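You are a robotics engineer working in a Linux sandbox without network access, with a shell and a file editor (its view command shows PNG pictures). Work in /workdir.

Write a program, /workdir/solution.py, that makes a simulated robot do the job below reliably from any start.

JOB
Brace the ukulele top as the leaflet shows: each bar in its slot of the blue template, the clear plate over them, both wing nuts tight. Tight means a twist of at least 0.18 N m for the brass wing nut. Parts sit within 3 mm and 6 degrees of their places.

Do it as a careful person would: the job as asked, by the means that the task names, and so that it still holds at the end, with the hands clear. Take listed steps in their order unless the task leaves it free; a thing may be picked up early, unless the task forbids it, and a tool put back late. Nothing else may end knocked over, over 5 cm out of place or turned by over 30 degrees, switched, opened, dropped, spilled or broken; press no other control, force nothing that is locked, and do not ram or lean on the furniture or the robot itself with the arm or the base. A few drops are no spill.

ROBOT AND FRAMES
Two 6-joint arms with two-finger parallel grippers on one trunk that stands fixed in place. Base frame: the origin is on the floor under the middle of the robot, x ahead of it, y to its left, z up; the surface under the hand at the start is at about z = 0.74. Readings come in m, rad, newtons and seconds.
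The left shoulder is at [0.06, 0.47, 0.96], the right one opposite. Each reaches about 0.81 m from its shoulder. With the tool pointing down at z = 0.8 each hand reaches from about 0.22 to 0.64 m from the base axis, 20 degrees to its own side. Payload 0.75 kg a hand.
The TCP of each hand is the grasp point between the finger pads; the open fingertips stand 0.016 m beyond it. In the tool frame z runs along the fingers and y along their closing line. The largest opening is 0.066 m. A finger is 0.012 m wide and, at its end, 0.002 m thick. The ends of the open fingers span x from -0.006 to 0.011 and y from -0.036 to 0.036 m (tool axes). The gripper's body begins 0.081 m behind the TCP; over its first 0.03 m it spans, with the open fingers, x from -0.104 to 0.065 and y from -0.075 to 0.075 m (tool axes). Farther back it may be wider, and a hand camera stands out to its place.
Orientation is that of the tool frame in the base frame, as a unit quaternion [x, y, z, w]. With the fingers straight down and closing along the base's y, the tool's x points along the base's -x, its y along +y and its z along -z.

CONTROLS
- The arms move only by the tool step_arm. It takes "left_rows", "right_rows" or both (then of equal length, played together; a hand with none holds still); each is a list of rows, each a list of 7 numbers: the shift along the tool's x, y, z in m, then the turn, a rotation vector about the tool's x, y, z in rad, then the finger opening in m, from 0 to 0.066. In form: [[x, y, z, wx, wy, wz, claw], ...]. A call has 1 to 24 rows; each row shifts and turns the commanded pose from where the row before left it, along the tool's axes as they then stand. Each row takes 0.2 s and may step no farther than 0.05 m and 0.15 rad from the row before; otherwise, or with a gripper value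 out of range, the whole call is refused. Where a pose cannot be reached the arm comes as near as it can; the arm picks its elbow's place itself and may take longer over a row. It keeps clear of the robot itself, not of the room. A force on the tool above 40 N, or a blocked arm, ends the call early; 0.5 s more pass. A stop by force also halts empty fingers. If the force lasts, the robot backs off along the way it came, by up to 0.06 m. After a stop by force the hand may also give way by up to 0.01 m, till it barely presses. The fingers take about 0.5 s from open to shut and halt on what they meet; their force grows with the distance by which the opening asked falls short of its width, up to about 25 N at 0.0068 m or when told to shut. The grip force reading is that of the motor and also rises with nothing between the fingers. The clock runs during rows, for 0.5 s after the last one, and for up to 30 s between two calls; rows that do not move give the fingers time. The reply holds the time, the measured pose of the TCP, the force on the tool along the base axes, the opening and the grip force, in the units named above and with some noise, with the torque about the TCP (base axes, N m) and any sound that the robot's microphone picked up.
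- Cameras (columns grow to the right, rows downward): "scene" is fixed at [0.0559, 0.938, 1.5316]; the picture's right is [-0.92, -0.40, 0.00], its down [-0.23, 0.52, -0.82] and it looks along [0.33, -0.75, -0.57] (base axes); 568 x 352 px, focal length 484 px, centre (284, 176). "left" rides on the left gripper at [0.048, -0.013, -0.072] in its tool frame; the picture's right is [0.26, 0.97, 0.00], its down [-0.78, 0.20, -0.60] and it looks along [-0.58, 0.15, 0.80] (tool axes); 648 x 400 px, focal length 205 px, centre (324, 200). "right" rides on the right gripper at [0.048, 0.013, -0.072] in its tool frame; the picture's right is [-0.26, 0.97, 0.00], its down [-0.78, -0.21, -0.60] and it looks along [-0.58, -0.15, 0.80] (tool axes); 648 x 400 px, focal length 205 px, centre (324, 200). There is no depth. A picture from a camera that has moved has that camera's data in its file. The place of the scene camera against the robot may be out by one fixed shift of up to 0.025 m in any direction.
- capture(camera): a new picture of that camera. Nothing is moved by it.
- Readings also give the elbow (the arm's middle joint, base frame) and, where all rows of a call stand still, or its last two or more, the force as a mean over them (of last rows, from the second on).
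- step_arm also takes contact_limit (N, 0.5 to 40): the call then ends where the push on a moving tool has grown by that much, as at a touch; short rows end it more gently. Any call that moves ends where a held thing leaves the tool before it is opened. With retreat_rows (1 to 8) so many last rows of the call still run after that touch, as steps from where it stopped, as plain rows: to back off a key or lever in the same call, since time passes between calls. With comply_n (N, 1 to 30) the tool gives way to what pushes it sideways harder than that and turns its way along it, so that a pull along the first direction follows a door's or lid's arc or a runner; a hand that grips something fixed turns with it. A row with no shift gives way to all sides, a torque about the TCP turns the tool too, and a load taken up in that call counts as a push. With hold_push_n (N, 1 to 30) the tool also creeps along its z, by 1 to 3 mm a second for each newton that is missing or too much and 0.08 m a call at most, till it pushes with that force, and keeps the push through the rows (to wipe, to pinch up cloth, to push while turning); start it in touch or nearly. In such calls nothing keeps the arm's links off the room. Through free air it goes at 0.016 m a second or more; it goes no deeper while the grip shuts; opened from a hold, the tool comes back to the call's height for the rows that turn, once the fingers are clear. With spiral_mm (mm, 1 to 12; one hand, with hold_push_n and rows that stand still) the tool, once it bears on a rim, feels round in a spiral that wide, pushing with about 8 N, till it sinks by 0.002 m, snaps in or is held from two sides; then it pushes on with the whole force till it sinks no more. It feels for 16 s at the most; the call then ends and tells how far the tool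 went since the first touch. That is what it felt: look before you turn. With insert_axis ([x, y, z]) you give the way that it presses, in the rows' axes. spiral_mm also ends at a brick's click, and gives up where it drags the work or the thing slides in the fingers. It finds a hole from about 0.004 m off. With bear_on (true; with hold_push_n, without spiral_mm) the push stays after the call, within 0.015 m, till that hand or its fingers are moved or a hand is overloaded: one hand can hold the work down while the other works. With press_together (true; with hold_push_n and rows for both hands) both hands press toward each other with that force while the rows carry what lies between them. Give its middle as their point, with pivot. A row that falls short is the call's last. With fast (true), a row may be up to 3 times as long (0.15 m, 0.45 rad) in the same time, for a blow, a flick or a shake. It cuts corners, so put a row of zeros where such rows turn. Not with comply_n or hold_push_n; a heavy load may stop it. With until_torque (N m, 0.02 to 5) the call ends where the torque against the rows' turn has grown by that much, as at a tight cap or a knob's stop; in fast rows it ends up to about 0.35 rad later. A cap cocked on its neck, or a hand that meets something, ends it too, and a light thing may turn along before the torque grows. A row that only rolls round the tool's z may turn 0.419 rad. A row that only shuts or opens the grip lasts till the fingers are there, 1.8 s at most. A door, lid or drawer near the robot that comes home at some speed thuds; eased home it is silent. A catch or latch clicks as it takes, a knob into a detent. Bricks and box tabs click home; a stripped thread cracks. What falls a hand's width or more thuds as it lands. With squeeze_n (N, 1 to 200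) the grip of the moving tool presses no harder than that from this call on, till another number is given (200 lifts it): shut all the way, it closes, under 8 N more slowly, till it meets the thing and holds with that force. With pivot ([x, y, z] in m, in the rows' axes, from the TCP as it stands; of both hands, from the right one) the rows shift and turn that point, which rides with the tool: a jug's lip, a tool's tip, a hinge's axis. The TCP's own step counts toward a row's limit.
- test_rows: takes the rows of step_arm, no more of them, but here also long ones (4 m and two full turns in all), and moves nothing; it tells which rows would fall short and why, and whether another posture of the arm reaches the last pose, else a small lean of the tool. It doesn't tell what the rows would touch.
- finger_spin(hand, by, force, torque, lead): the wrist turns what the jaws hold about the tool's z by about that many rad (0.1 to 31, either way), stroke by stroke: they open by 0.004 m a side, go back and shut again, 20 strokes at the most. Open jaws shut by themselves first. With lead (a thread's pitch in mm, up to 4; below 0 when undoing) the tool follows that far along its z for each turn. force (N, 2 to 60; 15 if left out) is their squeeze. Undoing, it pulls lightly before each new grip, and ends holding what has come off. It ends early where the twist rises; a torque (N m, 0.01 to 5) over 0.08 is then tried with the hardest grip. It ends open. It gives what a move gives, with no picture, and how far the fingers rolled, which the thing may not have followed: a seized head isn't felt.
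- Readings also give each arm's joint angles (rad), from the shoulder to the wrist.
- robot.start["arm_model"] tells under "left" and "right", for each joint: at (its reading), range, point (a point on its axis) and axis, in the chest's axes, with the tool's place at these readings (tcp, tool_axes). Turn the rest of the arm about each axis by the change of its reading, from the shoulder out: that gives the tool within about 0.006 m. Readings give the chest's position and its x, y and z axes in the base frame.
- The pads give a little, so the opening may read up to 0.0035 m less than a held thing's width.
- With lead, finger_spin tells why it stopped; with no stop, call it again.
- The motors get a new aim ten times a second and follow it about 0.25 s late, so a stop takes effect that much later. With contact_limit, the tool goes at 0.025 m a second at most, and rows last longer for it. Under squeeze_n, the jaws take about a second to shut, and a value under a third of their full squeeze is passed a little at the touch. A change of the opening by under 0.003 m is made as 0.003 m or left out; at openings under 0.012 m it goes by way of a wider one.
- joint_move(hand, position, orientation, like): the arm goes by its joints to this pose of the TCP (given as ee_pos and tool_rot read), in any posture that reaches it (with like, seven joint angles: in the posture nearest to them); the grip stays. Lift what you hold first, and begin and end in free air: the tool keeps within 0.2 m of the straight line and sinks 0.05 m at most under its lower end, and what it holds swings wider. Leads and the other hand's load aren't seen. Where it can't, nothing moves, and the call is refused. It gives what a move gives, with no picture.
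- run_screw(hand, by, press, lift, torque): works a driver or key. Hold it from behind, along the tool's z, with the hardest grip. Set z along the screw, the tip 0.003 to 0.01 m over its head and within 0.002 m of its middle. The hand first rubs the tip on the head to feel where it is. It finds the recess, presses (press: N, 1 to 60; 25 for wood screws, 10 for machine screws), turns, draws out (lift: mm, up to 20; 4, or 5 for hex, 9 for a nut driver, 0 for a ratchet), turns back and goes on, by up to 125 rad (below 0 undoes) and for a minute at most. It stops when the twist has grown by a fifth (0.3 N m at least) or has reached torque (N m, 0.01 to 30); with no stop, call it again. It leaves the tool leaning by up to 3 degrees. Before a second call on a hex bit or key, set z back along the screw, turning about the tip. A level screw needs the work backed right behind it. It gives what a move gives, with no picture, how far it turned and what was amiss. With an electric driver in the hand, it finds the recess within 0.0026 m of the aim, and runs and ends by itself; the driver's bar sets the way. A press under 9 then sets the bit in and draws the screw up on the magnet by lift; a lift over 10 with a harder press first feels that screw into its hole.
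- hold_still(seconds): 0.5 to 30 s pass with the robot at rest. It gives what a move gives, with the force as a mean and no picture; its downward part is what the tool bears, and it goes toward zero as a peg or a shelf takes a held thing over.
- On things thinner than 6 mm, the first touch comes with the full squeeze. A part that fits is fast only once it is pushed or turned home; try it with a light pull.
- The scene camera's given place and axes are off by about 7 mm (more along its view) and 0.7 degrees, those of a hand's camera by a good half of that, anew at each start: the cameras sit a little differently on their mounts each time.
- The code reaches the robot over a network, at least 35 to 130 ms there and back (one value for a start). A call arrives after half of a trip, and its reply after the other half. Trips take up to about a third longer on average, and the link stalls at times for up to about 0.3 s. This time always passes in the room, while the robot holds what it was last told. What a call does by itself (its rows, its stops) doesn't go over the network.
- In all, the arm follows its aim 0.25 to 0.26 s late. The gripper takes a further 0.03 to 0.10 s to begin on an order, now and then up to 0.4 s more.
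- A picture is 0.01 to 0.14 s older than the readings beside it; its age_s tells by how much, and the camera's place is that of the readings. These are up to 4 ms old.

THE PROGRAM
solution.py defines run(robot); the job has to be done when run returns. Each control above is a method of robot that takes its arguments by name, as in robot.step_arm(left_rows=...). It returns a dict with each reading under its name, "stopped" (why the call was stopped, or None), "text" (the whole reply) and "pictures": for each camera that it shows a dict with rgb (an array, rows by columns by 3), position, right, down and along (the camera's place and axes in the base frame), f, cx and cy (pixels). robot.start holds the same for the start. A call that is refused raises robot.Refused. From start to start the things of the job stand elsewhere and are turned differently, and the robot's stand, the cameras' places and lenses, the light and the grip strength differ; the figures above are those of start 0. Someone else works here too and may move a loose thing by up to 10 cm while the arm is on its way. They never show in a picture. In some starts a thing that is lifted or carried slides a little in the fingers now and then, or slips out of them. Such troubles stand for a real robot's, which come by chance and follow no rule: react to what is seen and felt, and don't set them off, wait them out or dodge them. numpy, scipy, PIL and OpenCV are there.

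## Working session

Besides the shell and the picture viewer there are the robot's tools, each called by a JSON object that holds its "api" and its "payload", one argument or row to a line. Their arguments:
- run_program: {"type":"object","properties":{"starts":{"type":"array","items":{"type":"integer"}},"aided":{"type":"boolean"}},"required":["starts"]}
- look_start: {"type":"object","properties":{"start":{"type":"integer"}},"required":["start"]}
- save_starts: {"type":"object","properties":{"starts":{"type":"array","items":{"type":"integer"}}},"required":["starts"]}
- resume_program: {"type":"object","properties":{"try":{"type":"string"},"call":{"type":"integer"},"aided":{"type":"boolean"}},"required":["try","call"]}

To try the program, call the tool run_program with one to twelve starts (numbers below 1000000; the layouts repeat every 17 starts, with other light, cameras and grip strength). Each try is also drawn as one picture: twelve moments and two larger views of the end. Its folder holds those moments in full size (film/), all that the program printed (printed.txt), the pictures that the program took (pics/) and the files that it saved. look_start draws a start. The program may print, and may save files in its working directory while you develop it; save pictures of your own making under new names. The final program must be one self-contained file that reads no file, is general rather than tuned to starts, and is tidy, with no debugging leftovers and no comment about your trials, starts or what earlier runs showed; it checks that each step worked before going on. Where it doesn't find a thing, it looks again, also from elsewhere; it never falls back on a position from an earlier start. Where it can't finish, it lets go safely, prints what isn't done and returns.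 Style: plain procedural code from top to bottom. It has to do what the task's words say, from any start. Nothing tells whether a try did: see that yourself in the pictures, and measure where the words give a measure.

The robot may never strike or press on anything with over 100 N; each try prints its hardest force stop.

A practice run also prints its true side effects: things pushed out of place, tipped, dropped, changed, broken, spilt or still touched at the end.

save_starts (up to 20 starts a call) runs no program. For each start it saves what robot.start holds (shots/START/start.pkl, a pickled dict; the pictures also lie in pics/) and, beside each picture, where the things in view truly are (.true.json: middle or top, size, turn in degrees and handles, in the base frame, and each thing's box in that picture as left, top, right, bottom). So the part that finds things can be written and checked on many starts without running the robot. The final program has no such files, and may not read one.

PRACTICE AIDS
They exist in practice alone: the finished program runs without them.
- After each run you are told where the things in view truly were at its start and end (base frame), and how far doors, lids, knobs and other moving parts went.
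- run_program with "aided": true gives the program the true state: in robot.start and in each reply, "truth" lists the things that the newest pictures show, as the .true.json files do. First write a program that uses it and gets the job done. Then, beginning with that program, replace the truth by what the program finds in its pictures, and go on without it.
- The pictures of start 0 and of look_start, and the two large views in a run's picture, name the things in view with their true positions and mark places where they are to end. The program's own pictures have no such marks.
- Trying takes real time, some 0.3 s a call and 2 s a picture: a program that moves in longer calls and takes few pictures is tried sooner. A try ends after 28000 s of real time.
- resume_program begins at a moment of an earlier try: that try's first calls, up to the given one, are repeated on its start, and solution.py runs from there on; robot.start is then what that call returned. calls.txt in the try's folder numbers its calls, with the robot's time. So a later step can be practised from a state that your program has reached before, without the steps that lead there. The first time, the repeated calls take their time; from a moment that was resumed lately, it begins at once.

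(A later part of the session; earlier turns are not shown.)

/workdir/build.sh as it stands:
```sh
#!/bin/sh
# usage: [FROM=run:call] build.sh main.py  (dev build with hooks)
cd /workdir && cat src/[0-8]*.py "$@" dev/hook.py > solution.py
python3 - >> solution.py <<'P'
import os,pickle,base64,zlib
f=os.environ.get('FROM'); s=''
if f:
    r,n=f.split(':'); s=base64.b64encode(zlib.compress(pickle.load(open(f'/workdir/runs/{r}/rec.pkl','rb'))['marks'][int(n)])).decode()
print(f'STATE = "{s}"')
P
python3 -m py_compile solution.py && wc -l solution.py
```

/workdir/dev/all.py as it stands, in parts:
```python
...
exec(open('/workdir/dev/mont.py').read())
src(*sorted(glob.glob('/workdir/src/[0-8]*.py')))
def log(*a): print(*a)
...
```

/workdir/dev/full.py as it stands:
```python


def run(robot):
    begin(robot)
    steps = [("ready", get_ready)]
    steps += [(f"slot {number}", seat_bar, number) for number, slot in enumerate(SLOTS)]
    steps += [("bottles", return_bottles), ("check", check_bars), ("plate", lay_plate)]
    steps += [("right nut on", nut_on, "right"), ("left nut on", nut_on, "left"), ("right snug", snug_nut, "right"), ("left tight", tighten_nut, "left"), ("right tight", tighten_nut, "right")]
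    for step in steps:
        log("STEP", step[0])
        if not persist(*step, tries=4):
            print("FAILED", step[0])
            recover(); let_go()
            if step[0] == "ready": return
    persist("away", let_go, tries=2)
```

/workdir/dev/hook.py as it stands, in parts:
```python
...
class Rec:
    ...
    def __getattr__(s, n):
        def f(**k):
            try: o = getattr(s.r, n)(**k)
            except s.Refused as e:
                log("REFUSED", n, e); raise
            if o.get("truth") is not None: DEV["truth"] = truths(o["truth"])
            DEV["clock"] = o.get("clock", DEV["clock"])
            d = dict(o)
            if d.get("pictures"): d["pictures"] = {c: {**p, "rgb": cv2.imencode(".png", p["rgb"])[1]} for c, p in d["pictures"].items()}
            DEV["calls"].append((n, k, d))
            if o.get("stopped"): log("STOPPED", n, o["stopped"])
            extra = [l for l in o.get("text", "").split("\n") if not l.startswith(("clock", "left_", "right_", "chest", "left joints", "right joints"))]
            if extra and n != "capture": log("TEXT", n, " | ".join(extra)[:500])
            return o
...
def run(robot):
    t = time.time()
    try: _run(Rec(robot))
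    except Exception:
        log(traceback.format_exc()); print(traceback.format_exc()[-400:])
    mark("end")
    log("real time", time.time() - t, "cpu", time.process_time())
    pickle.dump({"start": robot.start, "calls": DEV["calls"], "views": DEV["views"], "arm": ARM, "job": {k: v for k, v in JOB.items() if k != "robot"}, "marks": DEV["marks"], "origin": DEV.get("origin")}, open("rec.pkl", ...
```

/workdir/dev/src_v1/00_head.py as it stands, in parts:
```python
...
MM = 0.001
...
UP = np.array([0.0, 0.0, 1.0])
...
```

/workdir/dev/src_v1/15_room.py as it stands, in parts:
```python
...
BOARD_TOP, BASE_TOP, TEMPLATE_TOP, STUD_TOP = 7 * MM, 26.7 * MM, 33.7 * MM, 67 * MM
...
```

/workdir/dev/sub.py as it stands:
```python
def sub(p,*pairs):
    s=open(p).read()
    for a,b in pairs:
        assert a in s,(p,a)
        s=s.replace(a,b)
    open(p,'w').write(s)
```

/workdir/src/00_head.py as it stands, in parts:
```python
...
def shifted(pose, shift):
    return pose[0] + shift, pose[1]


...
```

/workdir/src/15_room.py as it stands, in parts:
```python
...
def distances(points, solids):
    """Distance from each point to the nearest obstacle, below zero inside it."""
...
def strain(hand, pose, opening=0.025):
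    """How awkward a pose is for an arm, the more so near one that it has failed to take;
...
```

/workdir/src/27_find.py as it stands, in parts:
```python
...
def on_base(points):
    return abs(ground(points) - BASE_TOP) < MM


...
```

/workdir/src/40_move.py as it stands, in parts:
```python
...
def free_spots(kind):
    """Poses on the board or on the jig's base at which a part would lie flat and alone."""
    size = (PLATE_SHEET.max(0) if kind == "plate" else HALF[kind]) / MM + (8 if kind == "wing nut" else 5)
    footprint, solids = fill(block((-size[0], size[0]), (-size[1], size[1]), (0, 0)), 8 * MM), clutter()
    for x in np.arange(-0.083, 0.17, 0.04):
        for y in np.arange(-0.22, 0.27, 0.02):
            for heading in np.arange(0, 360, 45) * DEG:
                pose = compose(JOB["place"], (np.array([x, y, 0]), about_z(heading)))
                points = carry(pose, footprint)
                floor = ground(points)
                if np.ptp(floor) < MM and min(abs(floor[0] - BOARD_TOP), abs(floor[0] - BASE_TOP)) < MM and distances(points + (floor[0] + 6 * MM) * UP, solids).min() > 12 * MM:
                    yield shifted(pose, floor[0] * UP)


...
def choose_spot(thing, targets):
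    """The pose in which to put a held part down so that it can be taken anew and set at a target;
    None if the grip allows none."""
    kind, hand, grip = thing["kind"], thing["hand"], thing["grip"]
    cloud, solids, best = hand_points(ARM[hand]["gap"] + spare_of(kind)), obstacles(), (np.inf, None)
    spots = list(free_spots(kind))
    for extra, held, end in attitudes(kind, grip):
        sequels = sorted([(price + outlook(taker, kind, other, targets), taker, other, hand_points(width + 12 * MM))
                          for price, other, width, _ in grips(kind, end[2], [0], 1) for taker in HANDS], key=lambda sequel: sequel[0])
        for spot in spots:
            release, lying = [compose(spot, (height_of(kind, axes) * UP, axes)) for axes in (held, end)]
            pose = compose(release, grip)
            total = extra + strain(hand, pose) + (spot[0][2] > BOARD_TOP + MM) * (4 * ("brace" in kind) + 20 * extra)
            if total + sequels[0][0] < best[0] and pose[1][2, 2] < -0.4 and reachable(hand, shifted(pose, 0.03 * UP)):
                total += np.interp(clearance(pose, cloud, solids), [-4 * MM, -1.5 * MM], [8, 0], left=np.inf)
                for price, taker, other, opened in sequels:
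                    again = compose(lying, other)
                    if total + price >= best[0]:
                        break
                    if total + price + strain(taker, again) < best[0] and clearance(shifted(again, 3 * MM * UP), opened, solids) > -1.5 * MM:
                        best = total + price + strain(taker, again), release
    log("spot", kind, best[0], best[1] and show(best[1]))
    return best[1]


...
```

View /tmp/m.png

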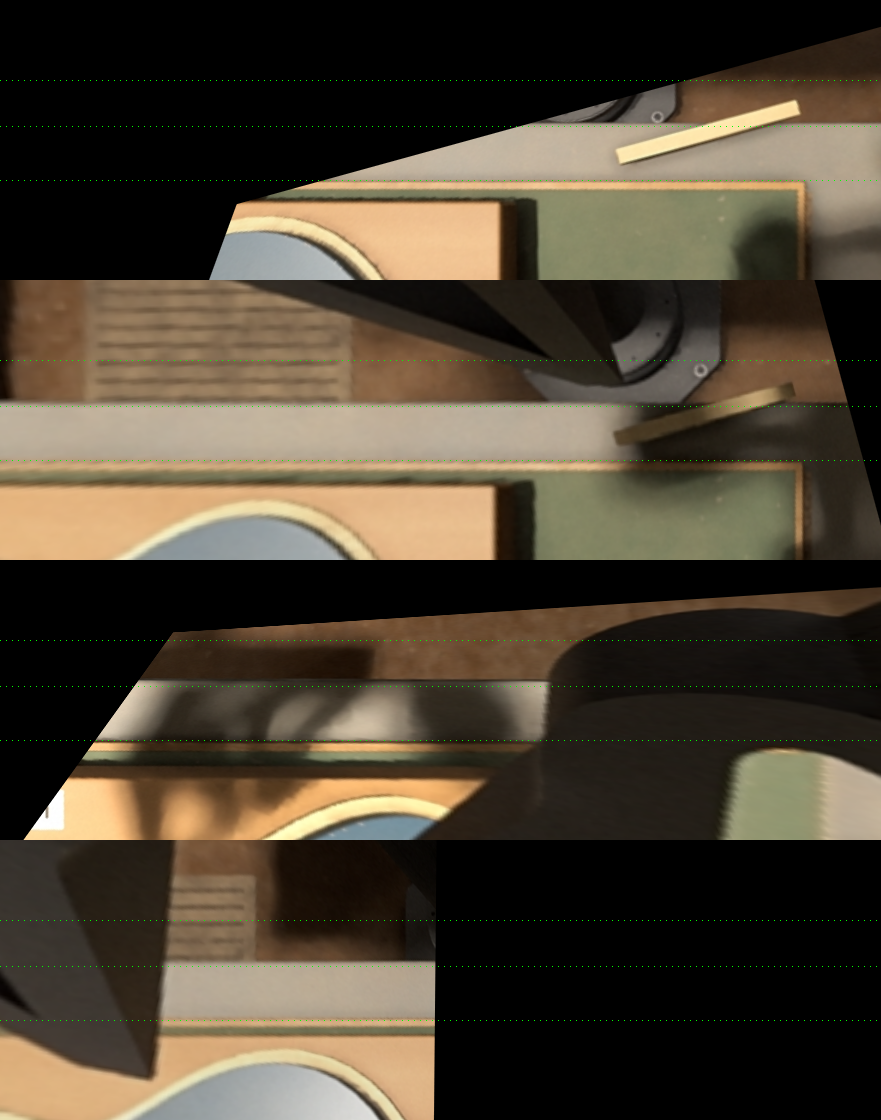

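```bash
cd /workdir && cat > /tmp/e6.py <<'E'
exec(open('/workdir/dev/sub.py').read())
S='/workdir/src/'
sub(S+'40_move.py',
('''    """Poses on the board or on the jig's base at which a part would lie flat and alone."""
''','''    """Poses at which a part would lie flat and alone, with their prices. The bench's edge is near the
    board, and a pale brace hardly shows on the jig's base."""
    prices = {0.0: 2 if "brace" in kind else np.inf, BOARD_TOP: 0, BASE_TOP: 5 * ("brace" in kind)}
'''),
('np.arange(-0.083, 0.17, 0.04)','np.arange(-0.123, 0.17, 0.04)'),
('''                if np.ptp(floor) < MM and min(abs(floor[0] - BOARD_TOP), abs(floor[0] - BASE_TOP)) < MM and distances(points + (floor[0] + 6 * MM) * UP, solids).min() > 12 * MM:
                    yield shifted(pose, floor[0] * UP)
''','''                price = min(price if abs(floor - top).max() < MM else np.inf for top, price in prices.items())
                if price < np.inf and points[:, 0].min() > -0.135 and distances(points + (floor[0] + 6 * MM) * UP, solids).min() > 12 * MM:
                    yield price, shifted(pose, floor[0] * UP)
'''),
('for spot in spots:\n            release','for rent, spot in spots:\n            release'),
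('''total = extra + strain(hand, pose) + (spot[0][2] > BOARD_TOP + MM) * (4 * ("brace" in kind) + 20 * extra)''',
'''total = rent + strain(hand, pose) + extra * (21 if on_base(spot[0]) else 1)'''))
sub('/workdir/dev/hook.py',
('''            if d.get("pictures"): d["pictures"] = {c: {**p, "rgb": cv2.imencode(".png", p["rgb"])[1]} for c, p in d["pictures"].items()}''',
'''            d["pictures"] = {c: {**p, "rgb": cv2.imencode(".png", p["rgb"])[1]} for c, p in d["pictures"].items()} if n == "capture" else None'''),
('''"cpu", time.process_time())''','''"cpu", time.process_time(), "MB", __import__("resource").getrusage(0).ru_maxrss / 1e3)'''))
E
python3 /tmp/e6.py; python3 dev/t14.py 2 | cut -c1-200 | head -5; ./build.sh dev/full.py
```

```text
LAYOUT 2 [0.455 0.09  0.74 ] []
  long brace (107,312,4 y-4 p0 r-90) left price 18.7 place inf grip (-29,-15,-3 y-0 p0 r-76) op 18 d 2.3 7.9s
      meet (-83,-111,146 y-150 p17 r-58) g2 (18,0,16 y0 p-14 r180) 4.5s -> spot (-123,-40,7 y-90 p0 r0) tool 14.0 1.5s
     long brace (-123,-40,7 y-90 p0 r0) left price 1.3 place 0.0 grip (3,0,14 y180 p0 r180) op 17 d 8.5 3.4s
  plate (175,-1,24 y90 p0 r0) left price 5.4 place 0.8 grip (23,3,16 y-11 p-26 r157) op 41 d 6.2 2.4s
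2222 solution.py
```

{"api": "run_program", "payload": {
  "starts": [52,53,54,55,56,57,58,60,62,64,65,67],
  "aided": true
}}

```text
start 52: the program ran to its end; ended at 1698 s after 854 calls; force stops 1, the hardest at 46 N; side effects: none; picture: runs/020_start52/film.png
truly, at the start (base frame, m): long cross bar middle [0.668, 0.223, 0.753], turned -90.0 degrees; short cross bar middle [0.623, 0.223, 0.753], turned -90.0 degrees; long brace middle [0.578, 0.223, 0.753], turned -90.0 degrees; long brace middle [0.533, 0.223, 0.753], turned -90.0 degrees; long brace middle [0.467, 0.199, 0.753], turned 180.0 degrees; short brace middle [0.435, 0.258, 0.753], turned 9.0 degrees; short brace middle [0.361, 0.283, 0.753], turned -136.0 degrees; clear clamping plate middle [0.638, -0.015, 0.76], turned -90.0 degrees; brass wing nut middle [0.588, -0.278, 0.746], turned -24.0 degrees; brass wing nut middle [0.389, -0.248, 0.755], turned 16.0 degrees; bracing jig middle [0.463, -0.015, 0.777], turned -90.0 degrees; green job board middle [0.523, 0.015, 0.743], turned -90.0 degrees; black foam pad middle [0.574, 0.571, 0.851]
truly, at the end (base frame, m): long cross bar middle [0.464, -0.103, 0.776], turned 179.0 degrees; short cross bar middle [0.465, -0.03, 0.776], turned 180.0 degrees; long brace middle [0.465, 0.031, 0.776], turned -91.0 degrees; long brace middle [0.496, 0.03, 0.776], turned -101.0 degrees; long brace middle [0.435, 0.032, 0.776], turned 99.0 degrees; short brace middle [0.493, 0.094, 0.776], turned -21.0 degrees; short brace middle [0.439, 0.094, 0.776], turned 19.0 degrees; clear clamping plate middle [0.465, -0.011, 0.795], turned -91.0 degrees; brass wing nut middle [0.468, 0.134, 0.798], turned 102.0 degrees; brass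 wing nut middle [0.463, -0.158, 0.799], turned 107.0 degrees; fret wax bottle middle [0.433, 0.325, 0.766], turned -90.0 degrees; fretboard oil bottle middle [0.508, 0.325, 0.78], turned -90.0 degrees; black foam pad middle [0.574, 0.571, 0.851]; wooden care kit middle [0.498, -0.4, 0.755], turned -90.0 degrees; string cleaner bottle middle [0.578, 0.325, 0.782], turned -90.0 degrees; guitar polish bottle middle [0.653, 0.325, 0.79], turned -90.0 degrees
slot 1: the short cross bar did not drop into its slot
left nut on: the right arm stopped: stopped in row 2 (right hand): the force on the tool passed its limit at 46 N (the readings are from after the stop); the commanded pose is now the measured one

start 53: the program ran to its end; ended at 1617 s after 882 calls; force stops 0; side effects: none; picture: runs/020_start53/film.png
truly, at the start (base frame, m): long cross bar middle [0.454, 0.329, 0.753], turned -89.0 degrees; short cross bar middle [0.63, 0.304, 0.753], turned 83.0 degrees; long brace middle [0.555, 0.361, 0.753], turned -179.0 degrees; long brace middle [0.569, 0.397, 0.743], turned -4.0 degrees; long brace middle [0.488, 0.323, 0.753], turned -90.0 degrees; short brace middle [0.365, 0.376, 0.753], turned -54.0 degrees; short brace middle [0.403, 0.342, 0.753], turned 85.0 degrees; clear clamping plate middle [0.638, 0.085, 0.76], turned -90.0 degrees; brass wing nut middle [0.64, -0.134, 0.755], turned 95.0 degrees; brass wing nut middle [0.412, -0.13, 0.755], turned -48.0 degrees; bracing jig middle [0.463, 0.085, 0.777], turned -90.0 degrees; fret wax bottle middle [0.433, 0.425, 0.766], turned -90.0 degrees; fretboard oil bottle middle [0.508, 0.425, 0.78], turned -90.0 degrees; green job board middle [0.523, 0.115, 0.743], turned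 -90.0 degrees; string cleaner bottle middle [0.578, 0.425, 0.782], turned -90.0 degrees; black foam pad middle [0.574, 0.671, 0.851]
truly, at the end (base frame, m): long cross bar middle [0.462, -0.007, 0.776], turned 179.0 degrees; short cross bar middle [0.463, 0.066, 0.776], turned 178.0 degrees; long brace middle [0.496, 0.127, 0.776], turned 79.0 degrees; long brace middle [0.433, 0.128, 0.776], turned -81.0 degrees; long brace middle [0.465, 0.129, 0.776], turned 89.0 degrees; short brace middle [0.439, 0.19, 0.776], turned -161.0 degrees; short brace middle [0.493, 0.19, 0.776], turned 159.0 degrees; clear clamping plate middle [0.463, 0.084, 0.795], turned -92.0 degrees; brass wing nut middle [0.467, 0.23, 0.798], turned 79.0 degrees; brass wing nut middle [0.46, -0.062, 0.799], turned 98.0 degrees; fret wax bottle middle [0.433, 0.425, 0.766], turned -90.0 degrees; fretboard oil bottle middle [0.508, 0.425, 0.78], turned -90.0 degrees; wooden care kit middle [0.498, -0.3, 0.755], turned -90.0 degrees; string cleaner bottle middle [0.578, 0.425, 0.782], turned -90.0 degrees; black foam pad middle [0.574, 0.671, 0.851]; guitar polish bottle middle [0.653, 0.425, 0.79], turned -90.0 degrees
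right nut on: the wing nut does not go over the stud

start 54: the program ran to its end; ended at 1674 s after 942 calls; force stops 0; side effects: none; picture: runs/020_start54/film.png
truly, at the start (base frame, m): long cross bar middle [0.477, 0.391, 0.753], turned -118.0 degrees; long brace middle [0.428, 0.373, 0.753], turned -90.0 degrees; long brace middle [0.383, 0.373, 0.753], turned -90.0 degrees; long brace middle [0.338, 0.373, 0.753], turned -90.0 degrees; short brace middle [0.222, 0.323, 0.753], turned 179.0 degrees; short brace middle [0.308, 0.371, 0.753], turned 89.0 degrees; clear clamping plate middle [0.488, 0.135, 0.76], turned -90.0 degrees; brass wing nut middle [0.466, -0.06, 0.755], turned -11.0 degrees; brass wing nut middle [0.313, -0.085, 0.755], turned -93.0 degrees; bracing jig middle [0.313, 0.135, 0.777], turned -90.0 degrees; fretboard oil bottle middle [0.358, 0.475, 0.78], turned -90.0 degrees; green job board middle [0.373, 0.165, 0.743], turned -90.0 degrees; string cleaner bottle middle [0.428, 0.475, 0.782], turned -90.0 degrees; fret wax bottle middle [0.283, 0.475, 0.766], turned -90.0 degrees; guitar polish bottle middle [0.503, 0.475, 0.79], turned -90.0 degrees; wooden care kit middle [0.348, -0.25, 0.755], turned -90.0 degrees
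truly, at the end (base frame, m): long cross bar middle [0.314, 0.051, 0.776], turned -3.0 degrees; short cross bar middle [0.317, 0.125, 0.776], turned -2.0 degrees; long brace middle [0.32, 0.186, 0.776], turned -92.0 degrees; long brace middle [0.351, 0.183, 0.776], turned -103.0 degrees; long brace middle [0.288, 0.187, 0.776], turned -82.0 degrees; short brace middle [0.295, 0.249, 0.776], turned -163.0 degrees; short brace middle [0.35, 0.247, 0.776], turned 157.0 degrees; clear clamping plate middle [0.471, 0.254, 0.76], turned -90.0 degrees; brass wing nut middle [0.311, -0.003, 0.799], turned -1.0 degrees; brass wing nut middle [0.324, 0.289, 0.798], turned 142.0 degrees; fretboard oil bottle middle [0.358, 0.475, 0.78], turned -90.0 degrees; fret wax bottle middle [0.283, 0.475, 0.766], turned -90.0 degrees; string cleaner bottle middle [0.428, 0.475, 0.782], turned -90.0 degrees; guitar polish bottle middle [0.503, 0.475, 0.79], turned -90.0 degrees; wooden care kit middle [0.348, -0.25, 0.755], turned -90.0 degrees; black foam pad middle [0.424, 0.721, 0.851]
slot 1: the left arm stopped: out of reach
plate: the plate does not go over the stud
plate: the plate does not go over the stud
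plate: the plate does not go over the stud
plate: the plate does not go over the stud
FAILED plate

start 55: the program ran to its end; ended at 3494 s after 1602 calls; force stops 3, the hardest at 59 N; side effects: ck fluid tipped; ck fluid was pushed out of place; picture: runs/020_start55/film.png
truly, at the start (base frame, m): long cross bar middle [0.618, 0.123, 0.753], turned -90.0 degrees; short cross bar middle [0.664, 0.175, 0.744], turned 76.0 degrees; long brace middle [0.522, 0.15, 0.753], turned 101.0 degrees; long brace middle [0.483, 0.123, 0.753], turned -90.0 degrees; long brace middle [0.31, 0.179, 0.753], turned 110.0 degrees; short brace middle [0.393, 0.123, 0.753], turned -90.0 degrees; short brace middle [0.352, 0.113, 0.753], turned -100.0 degrees; clear clamping plate middle [0.588, -0.115, 0.76], turned -90.0 degrees; brass wing nut middle [0.362, -0.309, 0.755], turned 21.0 degrees; brass wing nut middle [0.478, -0.339, 0.755], turned 27.0 degrees; bracing jig middle [0.413, -0.115, 0.777], turned -90.0 degrees; fret wax bottle middle [0.383, 0.225, 0.766], turned -90.0 degrees; fretboard oil bottle middle [0.458, 0.225, 0.78], turned -90.0 degrees; green job board middle [0.473, -0.085, 0.743], turned -90.0 degrees; string cleaner bottle middle [0.528, 0.225, 0.782], turned -90.0 degrees; guitar polish bottle middle [0.603, 0.225, 0.79], turned -90.0 degrees
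truly, at the end (base frame, m): long cross bar middle [0.411, -0.207, 0.776], turned -1.0 degrees; short cross bar middle [0.745, 0.223, 0.744], turned 123.0 degrees; long brace middle [0.458, 0.129, 0.75], turned 90.0 degrees; long brace middle [0.414, -0.071, 0.776], turned 89.0 degrees; long brace middle [0.445, -0.073, 0.776], turned -101.0 degrees; short brace middle [0.443, -0.009, 0.776], turned -21.0 degrees; short brace middle [0.388, -0.009, 0.776], turned -161.0 degrees; clear clamping plate middle [0.413, -0.115, 0.795], turned -91.0 degrees; brass wing nut middle [0.411, -0.261, 0.799], turned -68.0 degrees; brass wing nut middle [0.417, 0.031, 0.798], turned -165.0 degrees; wooden care kit middle [0.448, -0.5, 0.755], turned -90.0 degrees; fret wax bottle middle [0.383, 0.225, 0.766], turned -90.0 degrees; string cleaner bottle middle [0.498, 0.246, 0.751], turned -123.0 degrees; bracing jig middle [0.414, -0.115, 0.777], turned -91.0 degrees
slot 1: the left arm stopped: stopped in row 13 (left hand): the force on the tool passed its limit at 44 N (the readings are from after the stop); the commanded pose is now the measured one
slot 1: the short cross bar is not where it was seen
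slot 1: no short cross bar is to be seen
slot 1: the left arm stopped: stopped in row 15 (left hand): the force on the tool passed its limit at 59 N (the readings are from after the stop); the commanded pose is now the measured one
FAILED slot 1
slot 2: the long brace did not drop into its slot
slot 3: the fingers missed the long brace
slot 3: the long brace is not where it was seen
slot 3: the long brace did not drop into its slot
slot 4: the fingers missed the long brace
slot 4: the left arm stopped: stopped in row 2 (left hand): the force on the tool passed its limit at 40 N (the readings are from after the stop); the commanded pose is now the measured one
slot 4: the other hand missed the long brace
slot 4: the other hand missed the long brace
FAILED slot 4
check: the short cross bar is not where it was seen
check: no short cross bar is to be seen
check: no short cross bar is to be seen
check: no short cross bar is to be seen
FAILED check

start 56: the program ran to its end; ended at 1574 s after 816 calls; force stops 0; side effects: none; picture: runs/020_start56/film.png
truly, at the start (base frame, m): long cross bar middle [0.618, 0.223, 0.753], turned -90.0 degrees; short cross bar middle [0.436, 0.214, 0.753], turned 86.0 degrees; long brace middle [0.547, 0.219, 0.753], turned 28.0 degrees; long brace middle [0.483, 0.223, 0.753], turned -90.0 degrees; long brace middle [0.392, 0.241, 0.753], turned 109.0 degrees; short brace middle [0.308, 0.294, 0.751], turned 75.0 degrees; short brace middle [0.288, -0.021, 0.746], turned -83.0 degrees; clear clamping plate middle [0.588, -0.015, 0.76], turned -90.0 degrees; brass wing nut middle [0.343, -0.213, 0.755], turned -33.0 degrees; bracing jig middle [0.413, -0.015, 0.777], turned -90.0 degrees; green job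 board middle [0.473, 0.015, 0.743], turned -90.0 degrees; fret wax bottle middle [0.383, 0.325, 0.766], turned -90.0 degrees; fretboard oil bottle middle [0.458, 0.325, 0.78], turned -90.0 degrees; string cleaner bottle middle [0.528, 0.325, 0.782], turned -90.0 degrees; wooden care kit middle [0.448, -0.4, 0.755], turned -90.0 degrees; bracing leaflet middle [0.753, 0.015, 0.873], turned -90.0 degrees
truly, at the end (base frame, m): long cross bar middle [0.412, -0.106, 0.776], turned 179.0 degrees; short cross bar middle [0.414, -0.032, 0.776], turned -1.0 degrees; long brace middle [0.414, 0.029, 0.776], turned -91.0 degrees; long brace middle [0.445, 0.027, 0.776], turned -101.0 degrees; long brace middle [0.384, 0.029, 0.776], turned 99.0 degrees; short brace middle [0.389, 0.092, 0.776], turned 19.0 degrees; short brace middle [0.442, 0.091, 0.776], turned -21.0 degrees; clear clamping plate middle [0.414, -0.013, 0.795], turned -91.0 degrees; brass wing nut middle [0.412, -0.161, 0.799], turned -72.0 degrees; brass wing nut middle [0.416, 0.131, 0.798], turned -169.0 degrees; fret wax bottle middle [0.383, 0.325, 0.766], turned -90.0 degrees; black foam pad middle [0.524, 0.571, 0.851]; wooden care kit middle [0.448, -0.4, 0.755], turned -90.0 degrees; fretboard oil bottle middle [0.458, 0.325, 0.78], turned -90.0 degrees; string cleaner bottle middle [0.528, 0.325, 0.782], turned -90.0 degrees; guitar polish bottle middle [0.603, 0.325, 0.79], turned -90.0 degrees
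slot 2: the long brace did not drop into its slot

start 57: the program ran to its end; ended at 1839 s after 902 calls; force stops 1, the hardest at 42 N; side effects: none; picture: runs/020_start57/film.png
truly, at the start (base frame, m): long cross bar middle [0.518, 0.273, 0.753], turned -90.0 degrees; short cross bar middle [0.473, 0.273, 0.753], turned -90.0 degrees; long brace middle [0.456, 0.34, 0.747], turned 180.0 degrees; long brace middle [0.383, 0.273, 0.753], turned -90.0 degrees; long brace middle [0.295, 0.317, 0.753], turned 173.0 degrees; short brace middle [0.442, 0.233, 0.753], turned -86.0 degrees; clear clamping plate middle [0.488, 0.035, 0.76], turned -90.0 degrees; brass wing nut middle [0.299, -0.226, 0.746], turned -176.0 degrees; brass wing nut middle [0.246, -0.188, 0.755], turned 54.0 degrees; bracing jig middle [0.313, 0.035, 0.777], turned -90.0 degrees; green job board middle [0.373, 0.065, 0.743], turned -90.0 degrees; fretboard oil bottle middle [0.358, 0.375, 0.78], turned -90.0 degrees; string cleaner bottle middle [0.428, 0.375, 0.782], turned -90.0 degrees; guitar polish bottle middle [0.503, 0.375, 0.79], turned -90.0 degrees; fret wax bottle middle [0.283, 0.375, 0.766], turned -90.0 degrees; bracing leaflet middle [0.653, 0.065, 0.873], turned -90.0 degrees
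truly, at the end (base frame, m): long cross bar middle [0.319, -0.052, 0.776], turned -179.0 degrees; short cross bar middle [0.319, 0.022, 0.776], turned -179.0 degrees; long brace middle [0.286, 0.082, 0.776], turned 101.0 degrees; long brace middle [0.347, 0.083, 0.776], turned -99.0 degrees; long brace middle [0.317, 0.083, 0.776], turned 91.0 degrees; short brace middle [0.288, 0.145, 0.776], turned -158.0 degrees; short brace middle [0.342, 0.146, 0.776], turned -19.0 degrees; clear clamping plate middle [0.317, 0.04, 0.795], turned -89.0 degrees; brass wing nut middle [0.315, 0.186, 0.798], turned -161.0 degrees; brass wing nut middle [0.321, -0.106, 0.799], turned 178.0 degrees; fret wax bottle middle [0.283, 0.375, 0.766], turned -90.0 degrees; fretboard oil bottle middle [0.358, 0.375, 0.78], turned -90.0 degrees; string cleaner bottle middle [0.428, 0.375, 0.782], turned -90.0 degrees; wooden care kit middle [0.348, -0.35, 0.755], turned -90.0 degrees; black foam pad middle [0.424, 0.621, 0.851]; guitar polish bottle middle [0.503, 0.375, 0.79], turned -90.0 degrees
slot 0: the long cross bar did not drop into its slot
slot 4: the fingers missed the long brace
slot 4: the left arm stopped: stopped in row 1 (left hand): the force on the tool passed its limit at 42 N (the readings are from after the stop); the commanded pose is now the measured one
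slot 6: the left arm stopped: out of reach
slot 6: the left arm stopped: out of reach
left nut on: the right arm stopped: out of reach
right tight: the wing nut is not tight yet

start 58: the program ran to its end; ended at 1741 s after 907 calls; force stops 0; side effects: none; picture: runs/020_start58/film.png
truly, at the start (base frame, m): long cross bar middle [0.618, 0.223, 0.753], turned -90.0 degrees; short cross bar middle [0.409, 0.223, 0.753], turned 162.0 degrees; long brace middle [0.528, 0.223, 0.753], turned -90.0 degrees; long brace middle [0.474, 0.234, 0.753], turned 88.0 degrees; long brace middle [0.281, 0.237, 0.746], turned 105.0 degrees; short brace middle [0.379, 0.17, 0.753], turned 11.0 degrees; short brace middle [0.411, 0.263, 0.753], turned -173.0 degrees; clear clamping plate middle [0.588, -0.015, 0.76], turned -90.0 degrees; brass wing nut middle [0.427, -0.214, 0.755], turned 43.0 degrees; brass wing nut middle [0.582, -0.247, 0.755], turned -74.0 degrees; bracing jig middle [0.413, -0.015, 0.777], turned -90.0 degrees; green job board middle [0.473, 0.015, 0.743], turned -90.0 degrees; fret wax bottle middle [0.383, 0.325, 0.766], turned -90.0 degrees; fretboard oil bottle middle [0.458, 0.325, 0.78], turned -90.0 degrees; string cleaner bottle middle [0.528, 0.325, 0.782], turned -90.0 degrees; guitar polish bottle middle [0.603, 0.325, 0.79], turned -90.0 degrees
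truly, at the end (base frame, m): long cross bar middle [0.414, -0.105, 0.776], turned -1.0 degrees; short cross bar middle [0.415, -0.031, 0.776], turned -1.0 degrees; long brace middle [0.415, 0.03, 0.776], turned -90.0 degrees; long brace middle [0.445, 0.028, 0.776], turned 80.0 degrees; long brace middle [0.383, 0.03, 0.776], turned 99.0 degrees; short brace middle [0.388, 0.093, 0.776], turned 19.0 degrees; short brace middle [0.441, 0.092, 0.776], turned 159.0 degrees; clear clamping plate middle [0.414, -0.013, 0.795], turned -91.0 degrees; brass wing nut middle [0.416, 0.132, 0.799], turned -177.0 degrees; brass wing nut middle [0.412, -0.16, 0.799], turned 171.0 degrees; fret wax bottle middle [0.383, 0.325, 0.766], turned -90.0 degrees; black foam pad middle [0.524, 0.571, 0.851]; wooden care kit middle [0.448, -0.4, 0.755], turned -90.0 degrees; fretboard oil bottle middle [0.458, 0.325, 0.78], turned -90.0 degrees; string cleaner bottle middle [0.528, 0.325, 0.782], turned -90.0 degrees; guitar polish bottle middle [0.603, 0.325, 0.79], turned -90.0 degrees
slot 0: the long cross bar is not where it was seen

start 60: the program ran to its end; ended at 1585 s after 873 calls; force stops 1, the hardest at 40 N; side effects: none; picture: runs/020_start60/film.png
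truly, at the start (base frame, m): long cross bar middle [0.668, 0.323, 0.753], turned -90.0 degrees; short cross bar middle [0.623, 0.323, 0.753], turned -90.0 degrees; long brace middle [0.578, 0.323, 0.753], turned -90.0 degrees; long brace middle [0.533, 0.323, 0.753], turned -90.0 degrees; long brace middle [0.471, 0.339, 0.753], turned 89.0 degrees; short brace middle [0.342, 0.367, 0.75], turned 52.0 degrees; short brace middle [0.339, 0.283, 0.746], turned -92.0 degrees; clear clamping plate middle [0.638, 0.085, 0.76], turned -90.0 degrees; brass wing nut middle [0.639, -0.174, 0.746], turned 180.0 degrees; brass wing nut middle [0.431, -0.144, 0.755], turned 136.0 degrees; bracing jig middle [0.463, 0.085, 0.777], turned -90.0 degrees; green job board middle [0.523, 0.115, 0.743], turned -90.0 degrees; fret wax bottle middle [0.433, 0.425, 0.766], turned -90.0 degrees; fretboard oil bottle middle [0.508, 0.425, 0.78], turned -90.0 degrees; string cleaner bottle middle [0.578, 0.425, 0.782], turned -90.0 degrees; wooden care kit middle [0.498, -0.3, 0.755], turned -90.0 degrees
truly, at the end (base frame, m): long cross bar middle [0.46, -0.007, 0.776], turned 178.0 degrees; short cross bar middle [0.462, 0.066, 0.776], turned -2.0 degrees; long brace middle [0.465, 0.128, 0.776], turned -92.0 degrees; long brace middle [0.434, 0.128, 0.776], turned 98.0 degrees; long brace middle [0.496, 0.126, 0.776], turned -102.0 degrees; short brace middle [0.493, 0.189, 0.776], turned 158.0 degrees; short brace middle [0.44, 0.191, 0.776], turned 18.0 degrees; clear clamping plate middle [0.464, 0.086, 0.795], turned -92.0 degrees; brass wing nut middle [0.469, 0.23, 0.798], turned 129.0 degrees; brass wing nut middle [0.459, -0.061, 0.799], turned -61.0 degrees; fret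 wax bottle middle [0.433, 0.425, 0.766], turned -90.0 degrees; fretboard oil bottle middle [0.508, 0.425, 0.78], turned -90.0 degrees; wooden care kit middle [0.498, -0.3, 0.755], turned -90.0 degrees; string cleaner bottle middle [0.578, 0.425, 0.782], turned -90.0 degrees; black foam pad middle [0.574, 0.671, 0.851]
slot 4: the long brace did not drop into its slot
plate: the plate does not lie flat on the bars
plate: the plate does not go over the stud
left tight: the left arm stopped: stopped in row 1 (left hand): the force on the tool passed its limit at 40 N (the readings are from after the stop); the commanded pose is now the measured one

start 62: the program ran to its end; ended at 1702 s after 813 calls; force stops 0; side effects: none; picture: runs/020_start62/film.png
truly, at the start (base frame, m): long cross bar middle [0.665, 0.292, 0.744], turned -179.0 degrees; short cross bar middle [0.623, 0.223, 0.753], turned -90.0 degrees; long brace middle [0.578, 0.223, 0.753], turned -90.0 degrees; long brace middle [0.533, 0.223, 0.753], turned -90.0 degrees; long brace middle [0.495, 0.246, 0.753], turned 96.0 degrees; short brace middle [0.436, 0.214, 0.753], turned -139.0 degrees; short brace middle [0.357, 0.283, 0.753], turned -160.0 degrees; clear clamping plate middle [0.638, -0.015, 0.76], turned -90.0 degrees; brass wing nut middle [0.494, -0.232, 0.755], turned -160.0 degrees; brass wing nut middle [0.594, -0.243, 0.755], turned -155.0 degrees; fret wax bottle middle [0.433, 0.325, 0.766], turned -90.0 degrees; bracing jig middle [0.463, -0.015, 0.777], turned -90.0 degrees; fretboard oil bottle middle [0.508, 0.325, 0.78], turned -90.0 degrees; string cleaner bottle middle [0.578, 0.325, 0.782], turned -90.0 degrees; green job board middle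 [0.523, 0.015, 0.743], turned -90.0 degrees; guitar polish bottle middle [0.653, 0.325, 0.79], turned -90.0 degrees
truly, at the end (base frame, m): long cross bar middle [0.464, -0.106, 0.776], turned 180.0 degrees; short cross bar middle [0.464, -0.033, 0.776], turned 0.0 degrees; long brace middle [0.495, 0.028, 0.776], turned -100.0 degrees; long brace middle [0.465, 0.03, 0.776], turned -90.0 degrees; long brace middle [0.434, 0.028, 0.776], turned 100.0 degrees; short brace middle [0.492, 0.091, 0.776], turned -20.0 degrees; short brace middle [0.438, 0.091, 0.776], turned -161.0 degrees; clear clamping plate middle [0.659, -0.008, 0.76], turned -89.0 degrees; brass wing nut middle [0.463, -0.16, 0.799], turned -135.0 degrees; brass wing nut middle [0.466, 0.132, 0.798], turned -46.0 degrees; fret wax bottle middle [0.433, 0.325, 0.766], turned -90.0 degrees; wooden care kit middle [0.498, -0.4, 0.755], turned -90.0 degrees; fretboard oil bottle middle [0.508, 0.325, 0.78], turned -90.0 degrees; black foam pad middle [0.574, 0.571, 0.851]; string cleaner bottle middle [0.578, 0.325, 0.782], turned -90.0 degrees
slot 0: the long cross bar does not show between the fingers
slot 2: the long brace did not drop into its slot
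plate: the fingers missed the plate
plate: the fingers missed the plate
plate: the fingers missed the plate
plate: neither hand can get at the plate
FAILED plate

start 64: the program ran to its end; ended at 1646 s after 865 calls; force stops 0; side effects: none; picture: runs/020_start64/film.png
truly, at the start (base frame, m): long cross bar middle [0.568, 0.223, 0.753], turned -90.0 degrees; short cross bar middle [0.457, 0.232, 0.753], turned 86.0 degrees; long brace middle [0.617, 0.313, 0.746], turned -67.0 degrees; long brace middle [0.416, 0.206, 0.753], turned 92.0 degrees; long brace middle [0.388, 0.223, 0.753], turned -90.0 degrees; short brace middle [0.321, 0.265, 0.753], turned 121.0 degrees; short brace middle [0.27, 0.239, 0.753], turned 14.0 degrees; clear clamping plate middle [0.538, -0.015, 0.76], turned -90.0 degrees; brass wing nut middle [0.335, -0.275, 0.746], turned 0.0 degrees; brass wing nut middle [0.273, -0.267, 0.747], turned -1.0 degrees; fretboard oil bottle middle [0.408, 0.325, 0.78], turned -90.0 degrees; string cleaner bottle middle [0.478, 0.325, 0.782], turned -90.0 degrees; fret wax bottle middle [0.333, 0.325, 0.766], turned -90.0 degrees; bracing jig middle [0.363, -0.015, 0.777], turned -90.0 degrees; guitar polish bottle middle [0.553, 0.325, 0.79], turned -90.0 degrees; green job board middle [0.423, 0.015, 0.743], turned -90.0 degrees
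truly, at the end (base frame, m): long cross bar middle [0.357, -0.105, 0.776], turned -1.0 degrees; short cross bar middle [0.359, -0.032, 0.776], turned -1.0 degrees; long brace middle [0.328, 0.031, 0.776], turned 99.0 degrees; long brace middle [0.36, 0.03, 0.776], turned 89.0 degrees; long brace middle [0.391, 0.029, 0.776], turned 79.0 degrees; short brace middle [0.334, 0.094, 0.776], turned 19.0 degrees; short brace middle [0.387, 0.092, 0.776], turned 159.0 degrees; clear clamping plate middle [0.359, -0.014, 0.795], turned -91.0 degrees; brass wing nut middle [0.357, -0.159, 0.799], turned 43.0 degrees; brass wing nut middle [0.362, 0.133, 0.798], turned 161.0 degrees; fret wax bottle middle [0.333, 0.325, 0.766], turned -90.0 degrees; black foam pad middle [0.474, 0.571, 0.851]; fretboard oil bottle middle [0.408, 0.325, 0.78], turned -90.0 degrees; wooden care kit middle [0.398, -0.401, 0.755], turned -90.0 degrees; string cleaner bottle middle [0.478, 0.325, 0.782], turned -90.0 degrees; guitar polish bottle middle [0.553, 0.325, 0.79], turned -90.0 degrees
slot 3: the long brace did not drop into its slot
right tight: the wing nut is not tight yet

start 65: the program ran to its end; ended at 1726 s after 911 calls; force stops 0; side effects: none; picture: runs/020_start65/film.png
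truly, at the start (base frame, m): long cross bar middle [0.618, 0.323, 0.753], turned -90.0 degrees; short cross bar middle [0.573, 0.323, 0.753], turned -90.0 degrees; long brace middle [0.528, 0.323, 0.753], turned -90.0 degrees; long brace middle [0.483, 0.323, 0.753], turned -90.0 degrees; long brace middle [0.438, 0.323, 0.753], turned -90.0 degrees; short brace middle [0.393, 0.364, 0.753], turned 166.0 degrees; short brace middle [0.297, 0.364, 0.751], turned -161.0 degrees; clear clamping plate middle [0.588, 0.085, 0.76], turned -90.0 degrees; brass wing nut middle [0.614, -0.17, 0.747], turned -174.0 degrees; brass wing nut middle [0.336, -0.15, 0.755], turned -21.0 degrees; bracing jig middle [0.413, 0.085, 0.777], turned -90.0 degrees; green job board middle [0.473, 0.115, 0.743], turned -90.0 degrees; fret wax bottle middle [0.383, 0.425, 0.766], turned -90.0 degrees; fretboard oil bottle middle [0.458, 0.425, 0.78], turned -90.0 degrees; string cleaner bottle middle [0.528, 0.425, 0.782], turned -90.0 degrees; guitar polish bottle middle [0.603, 0.425, 0.79], turned -90.0 degrees
truly, at the end (base frame, m): long cross bar middle [0.416, -0.004, 0.776], turned -1.0 degrees; short cross bar middle [0.418, 0.07, 0.776], turned -1.0 degrees; long brace middle [0.418, 0.132, 0.776], turned 89.0 degrees; long brace middle [0.45, 0.129, 0.776], turned 79.0 degrees; long brace middle [0.388, 0.132, 0.776], turned -82.0 degrees; short brace middle [0.393, 0.194, 0.776], turned -161.0 degrees; short brace middle [0.447, 0.193, 0.776], turned 158.0 degrees; clear clamping plate middle [0.418, 0.087, 0.795], turned -92.0 degrees; brass wing nut middle [0.421, 0.234, 0.799], turned -103.0 degrees; brass wing nut middle [0.415, -0.058, 0.799], turned -37.0 degrees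; fret wax bottle middle [0.383, 0.425, 0.766], turned -90.0 degrees; fretboard oil bottle middle [0.458, 0.425, 0.78], turned -90.0 degrees; string cleaner bottle middle [0.528, 0.425, 0.782], turned -90.0 degrees; wooden care kit middle [0.448, -0.3, 0.755], turned -90.0 degrees; guitar polish bottle middle [0.603, 0.425, 0.79], turned -90.0 degrees; bracing jig middle [0.418, 0.088, 0.777], turned -91.0 degrees
slot 3: the fingers missed the long brace
slot 3: the long brace is not where it was seen
left tight: the left arm stopped: out of reach

start 67: the program ran to its end; ended at 2700 s after 1299 calls; force stops 0; side effects: br caul on the floor; picture: runs/020_start67/film.png
truly, at the start (base frame, m): long cross bar middle [0.668, 0.323, 0.753], turned -90.0 degrees; short cross bar middle [0.623, 0.323, 0.753], turned -90.0 degrees; long brace middle [0.578, 0.323, 0.753], turned -90.0 degrees; long brace middle [0.556, 0.346, 0.753], turned -92.0 degrees; long brace middle [0.488, 0.323, 0.753], turned -90.0 degrees; short brace middle [0.389, 0.366, 0.753], turned 134.0 degrees; short brace middle [0.351, 0.325, 0.752], turned 166.0 degrees; clear clamping plate middle [0.638, 0.085, 0.76], turned -90.0 degrees; brass wing nut middle [0.602, -0.169, 0.747], turned -176.0 degrees; brass wing nut middle [0.384, -0.149, 0.755], turned -73.0 degrees; bracing jig middle [0.463, 0.085, 0.777], turned -90.0 degrees; green job board middle [0.523, 0.115, 0.743], turned -90.0 degrees; fret wax bottle middle [0.433, 0.425, 0.766], turned -90.0 degrees; fretboard oil bottle middle [0.508, 0.425, 0.78], turned -90.0 degrees; string cleaner bottle middle [0.578, 0.425, 0.782], turned -90.0 degrees; wooden care kit middle [0.498, -0.3, 0.755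], turned -90.0 degrees
truly, at the end (base frame, m): long cross bar middle [0.461, -0.003, 0.777], turned 1.0 degrees; short cross bar middle [0.46, 0.07, 0.776], turned 1.0 degrees; long brace middle [0.428, 0.13, 0.776], turned -79.0 degrees; long brace middle [0.49, 0.13, 0.776], turned 81.0 degrees; long brace middle [0.458, 0.131, 0.776], turned -89.0 degrees; short brace middle [0.431, 0.193, 0.776], turned -159.0 degrees; short brace middle [0.485, 0.194, 0.776], turned 161.0 degrees; clear clamping plate middle [0.335, -0.196, 0.013], turned -126.0 degrees; brass wing nut middle [0.457, 0.233, 0.798], turned 47.0 degrees; brass wing nut middle [0.462, -0.059, 0.799], turned -180.0 degrees; fret wax bottle middle [0.433, 0.425, 0.766], turned -90.0 degrees; fretboard oil bottle middle [0.508, 0.425, 0.78], turned -90.0 degrees; wooden care kit middle [0.498, -0.3, 0.755], turned -90.0 degrees; string cleaner bottle middle [0.578, 0.425, 0.782], turned -90.0 degrees; black foam pad middle [0.574, 0.671, 0.851]; guitar polish bottle middle [0.653, 0.425, 0.79], turned -90.0 degrees
slot 3: the long brace did not drop into its slot
slot 3: neither hand can get at the long brace
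slot 3: the long brace did not drop into its slot
slot 3: the fingers missed the long brace
FAILED slot 3
plate: the plate does not lie flat on the bars
plate: the plate is not where it was seen
plate: no plate is to be seen
plate: no plate is to be seen
FAILED plate
right nut on: the wing nut does not go over the stud
```

```bash
cd /workdir && ls && wc -l src/*.py && ls runs | tail -20
```

```text
__pycache__
build.sh
dev
pics
runs
shots
solution.py
src
src_bak_1740
start0
v
    93 src/00_head.py
   188 src/10_arm.py
    79 src/12_parts.py
   163 src/15_room.py
   254 src/20_sight.py
   143 src/25_shape.py
   197 src/27_find.py
   201 src/28_survey.py
   201 src/30_grasp.py
   276 src/40_move.py
   348 src/50_job.py
  2143 total
017_start43
017_start46
017_start47
017_start48
017_start50
018_start10
018_start3
019_start3
020_start52
020_start53
020_start54
020_start55
020_start56
020_start57
020_start58
020_start60
020_start62
020_start64
020_start65
020_start67
```

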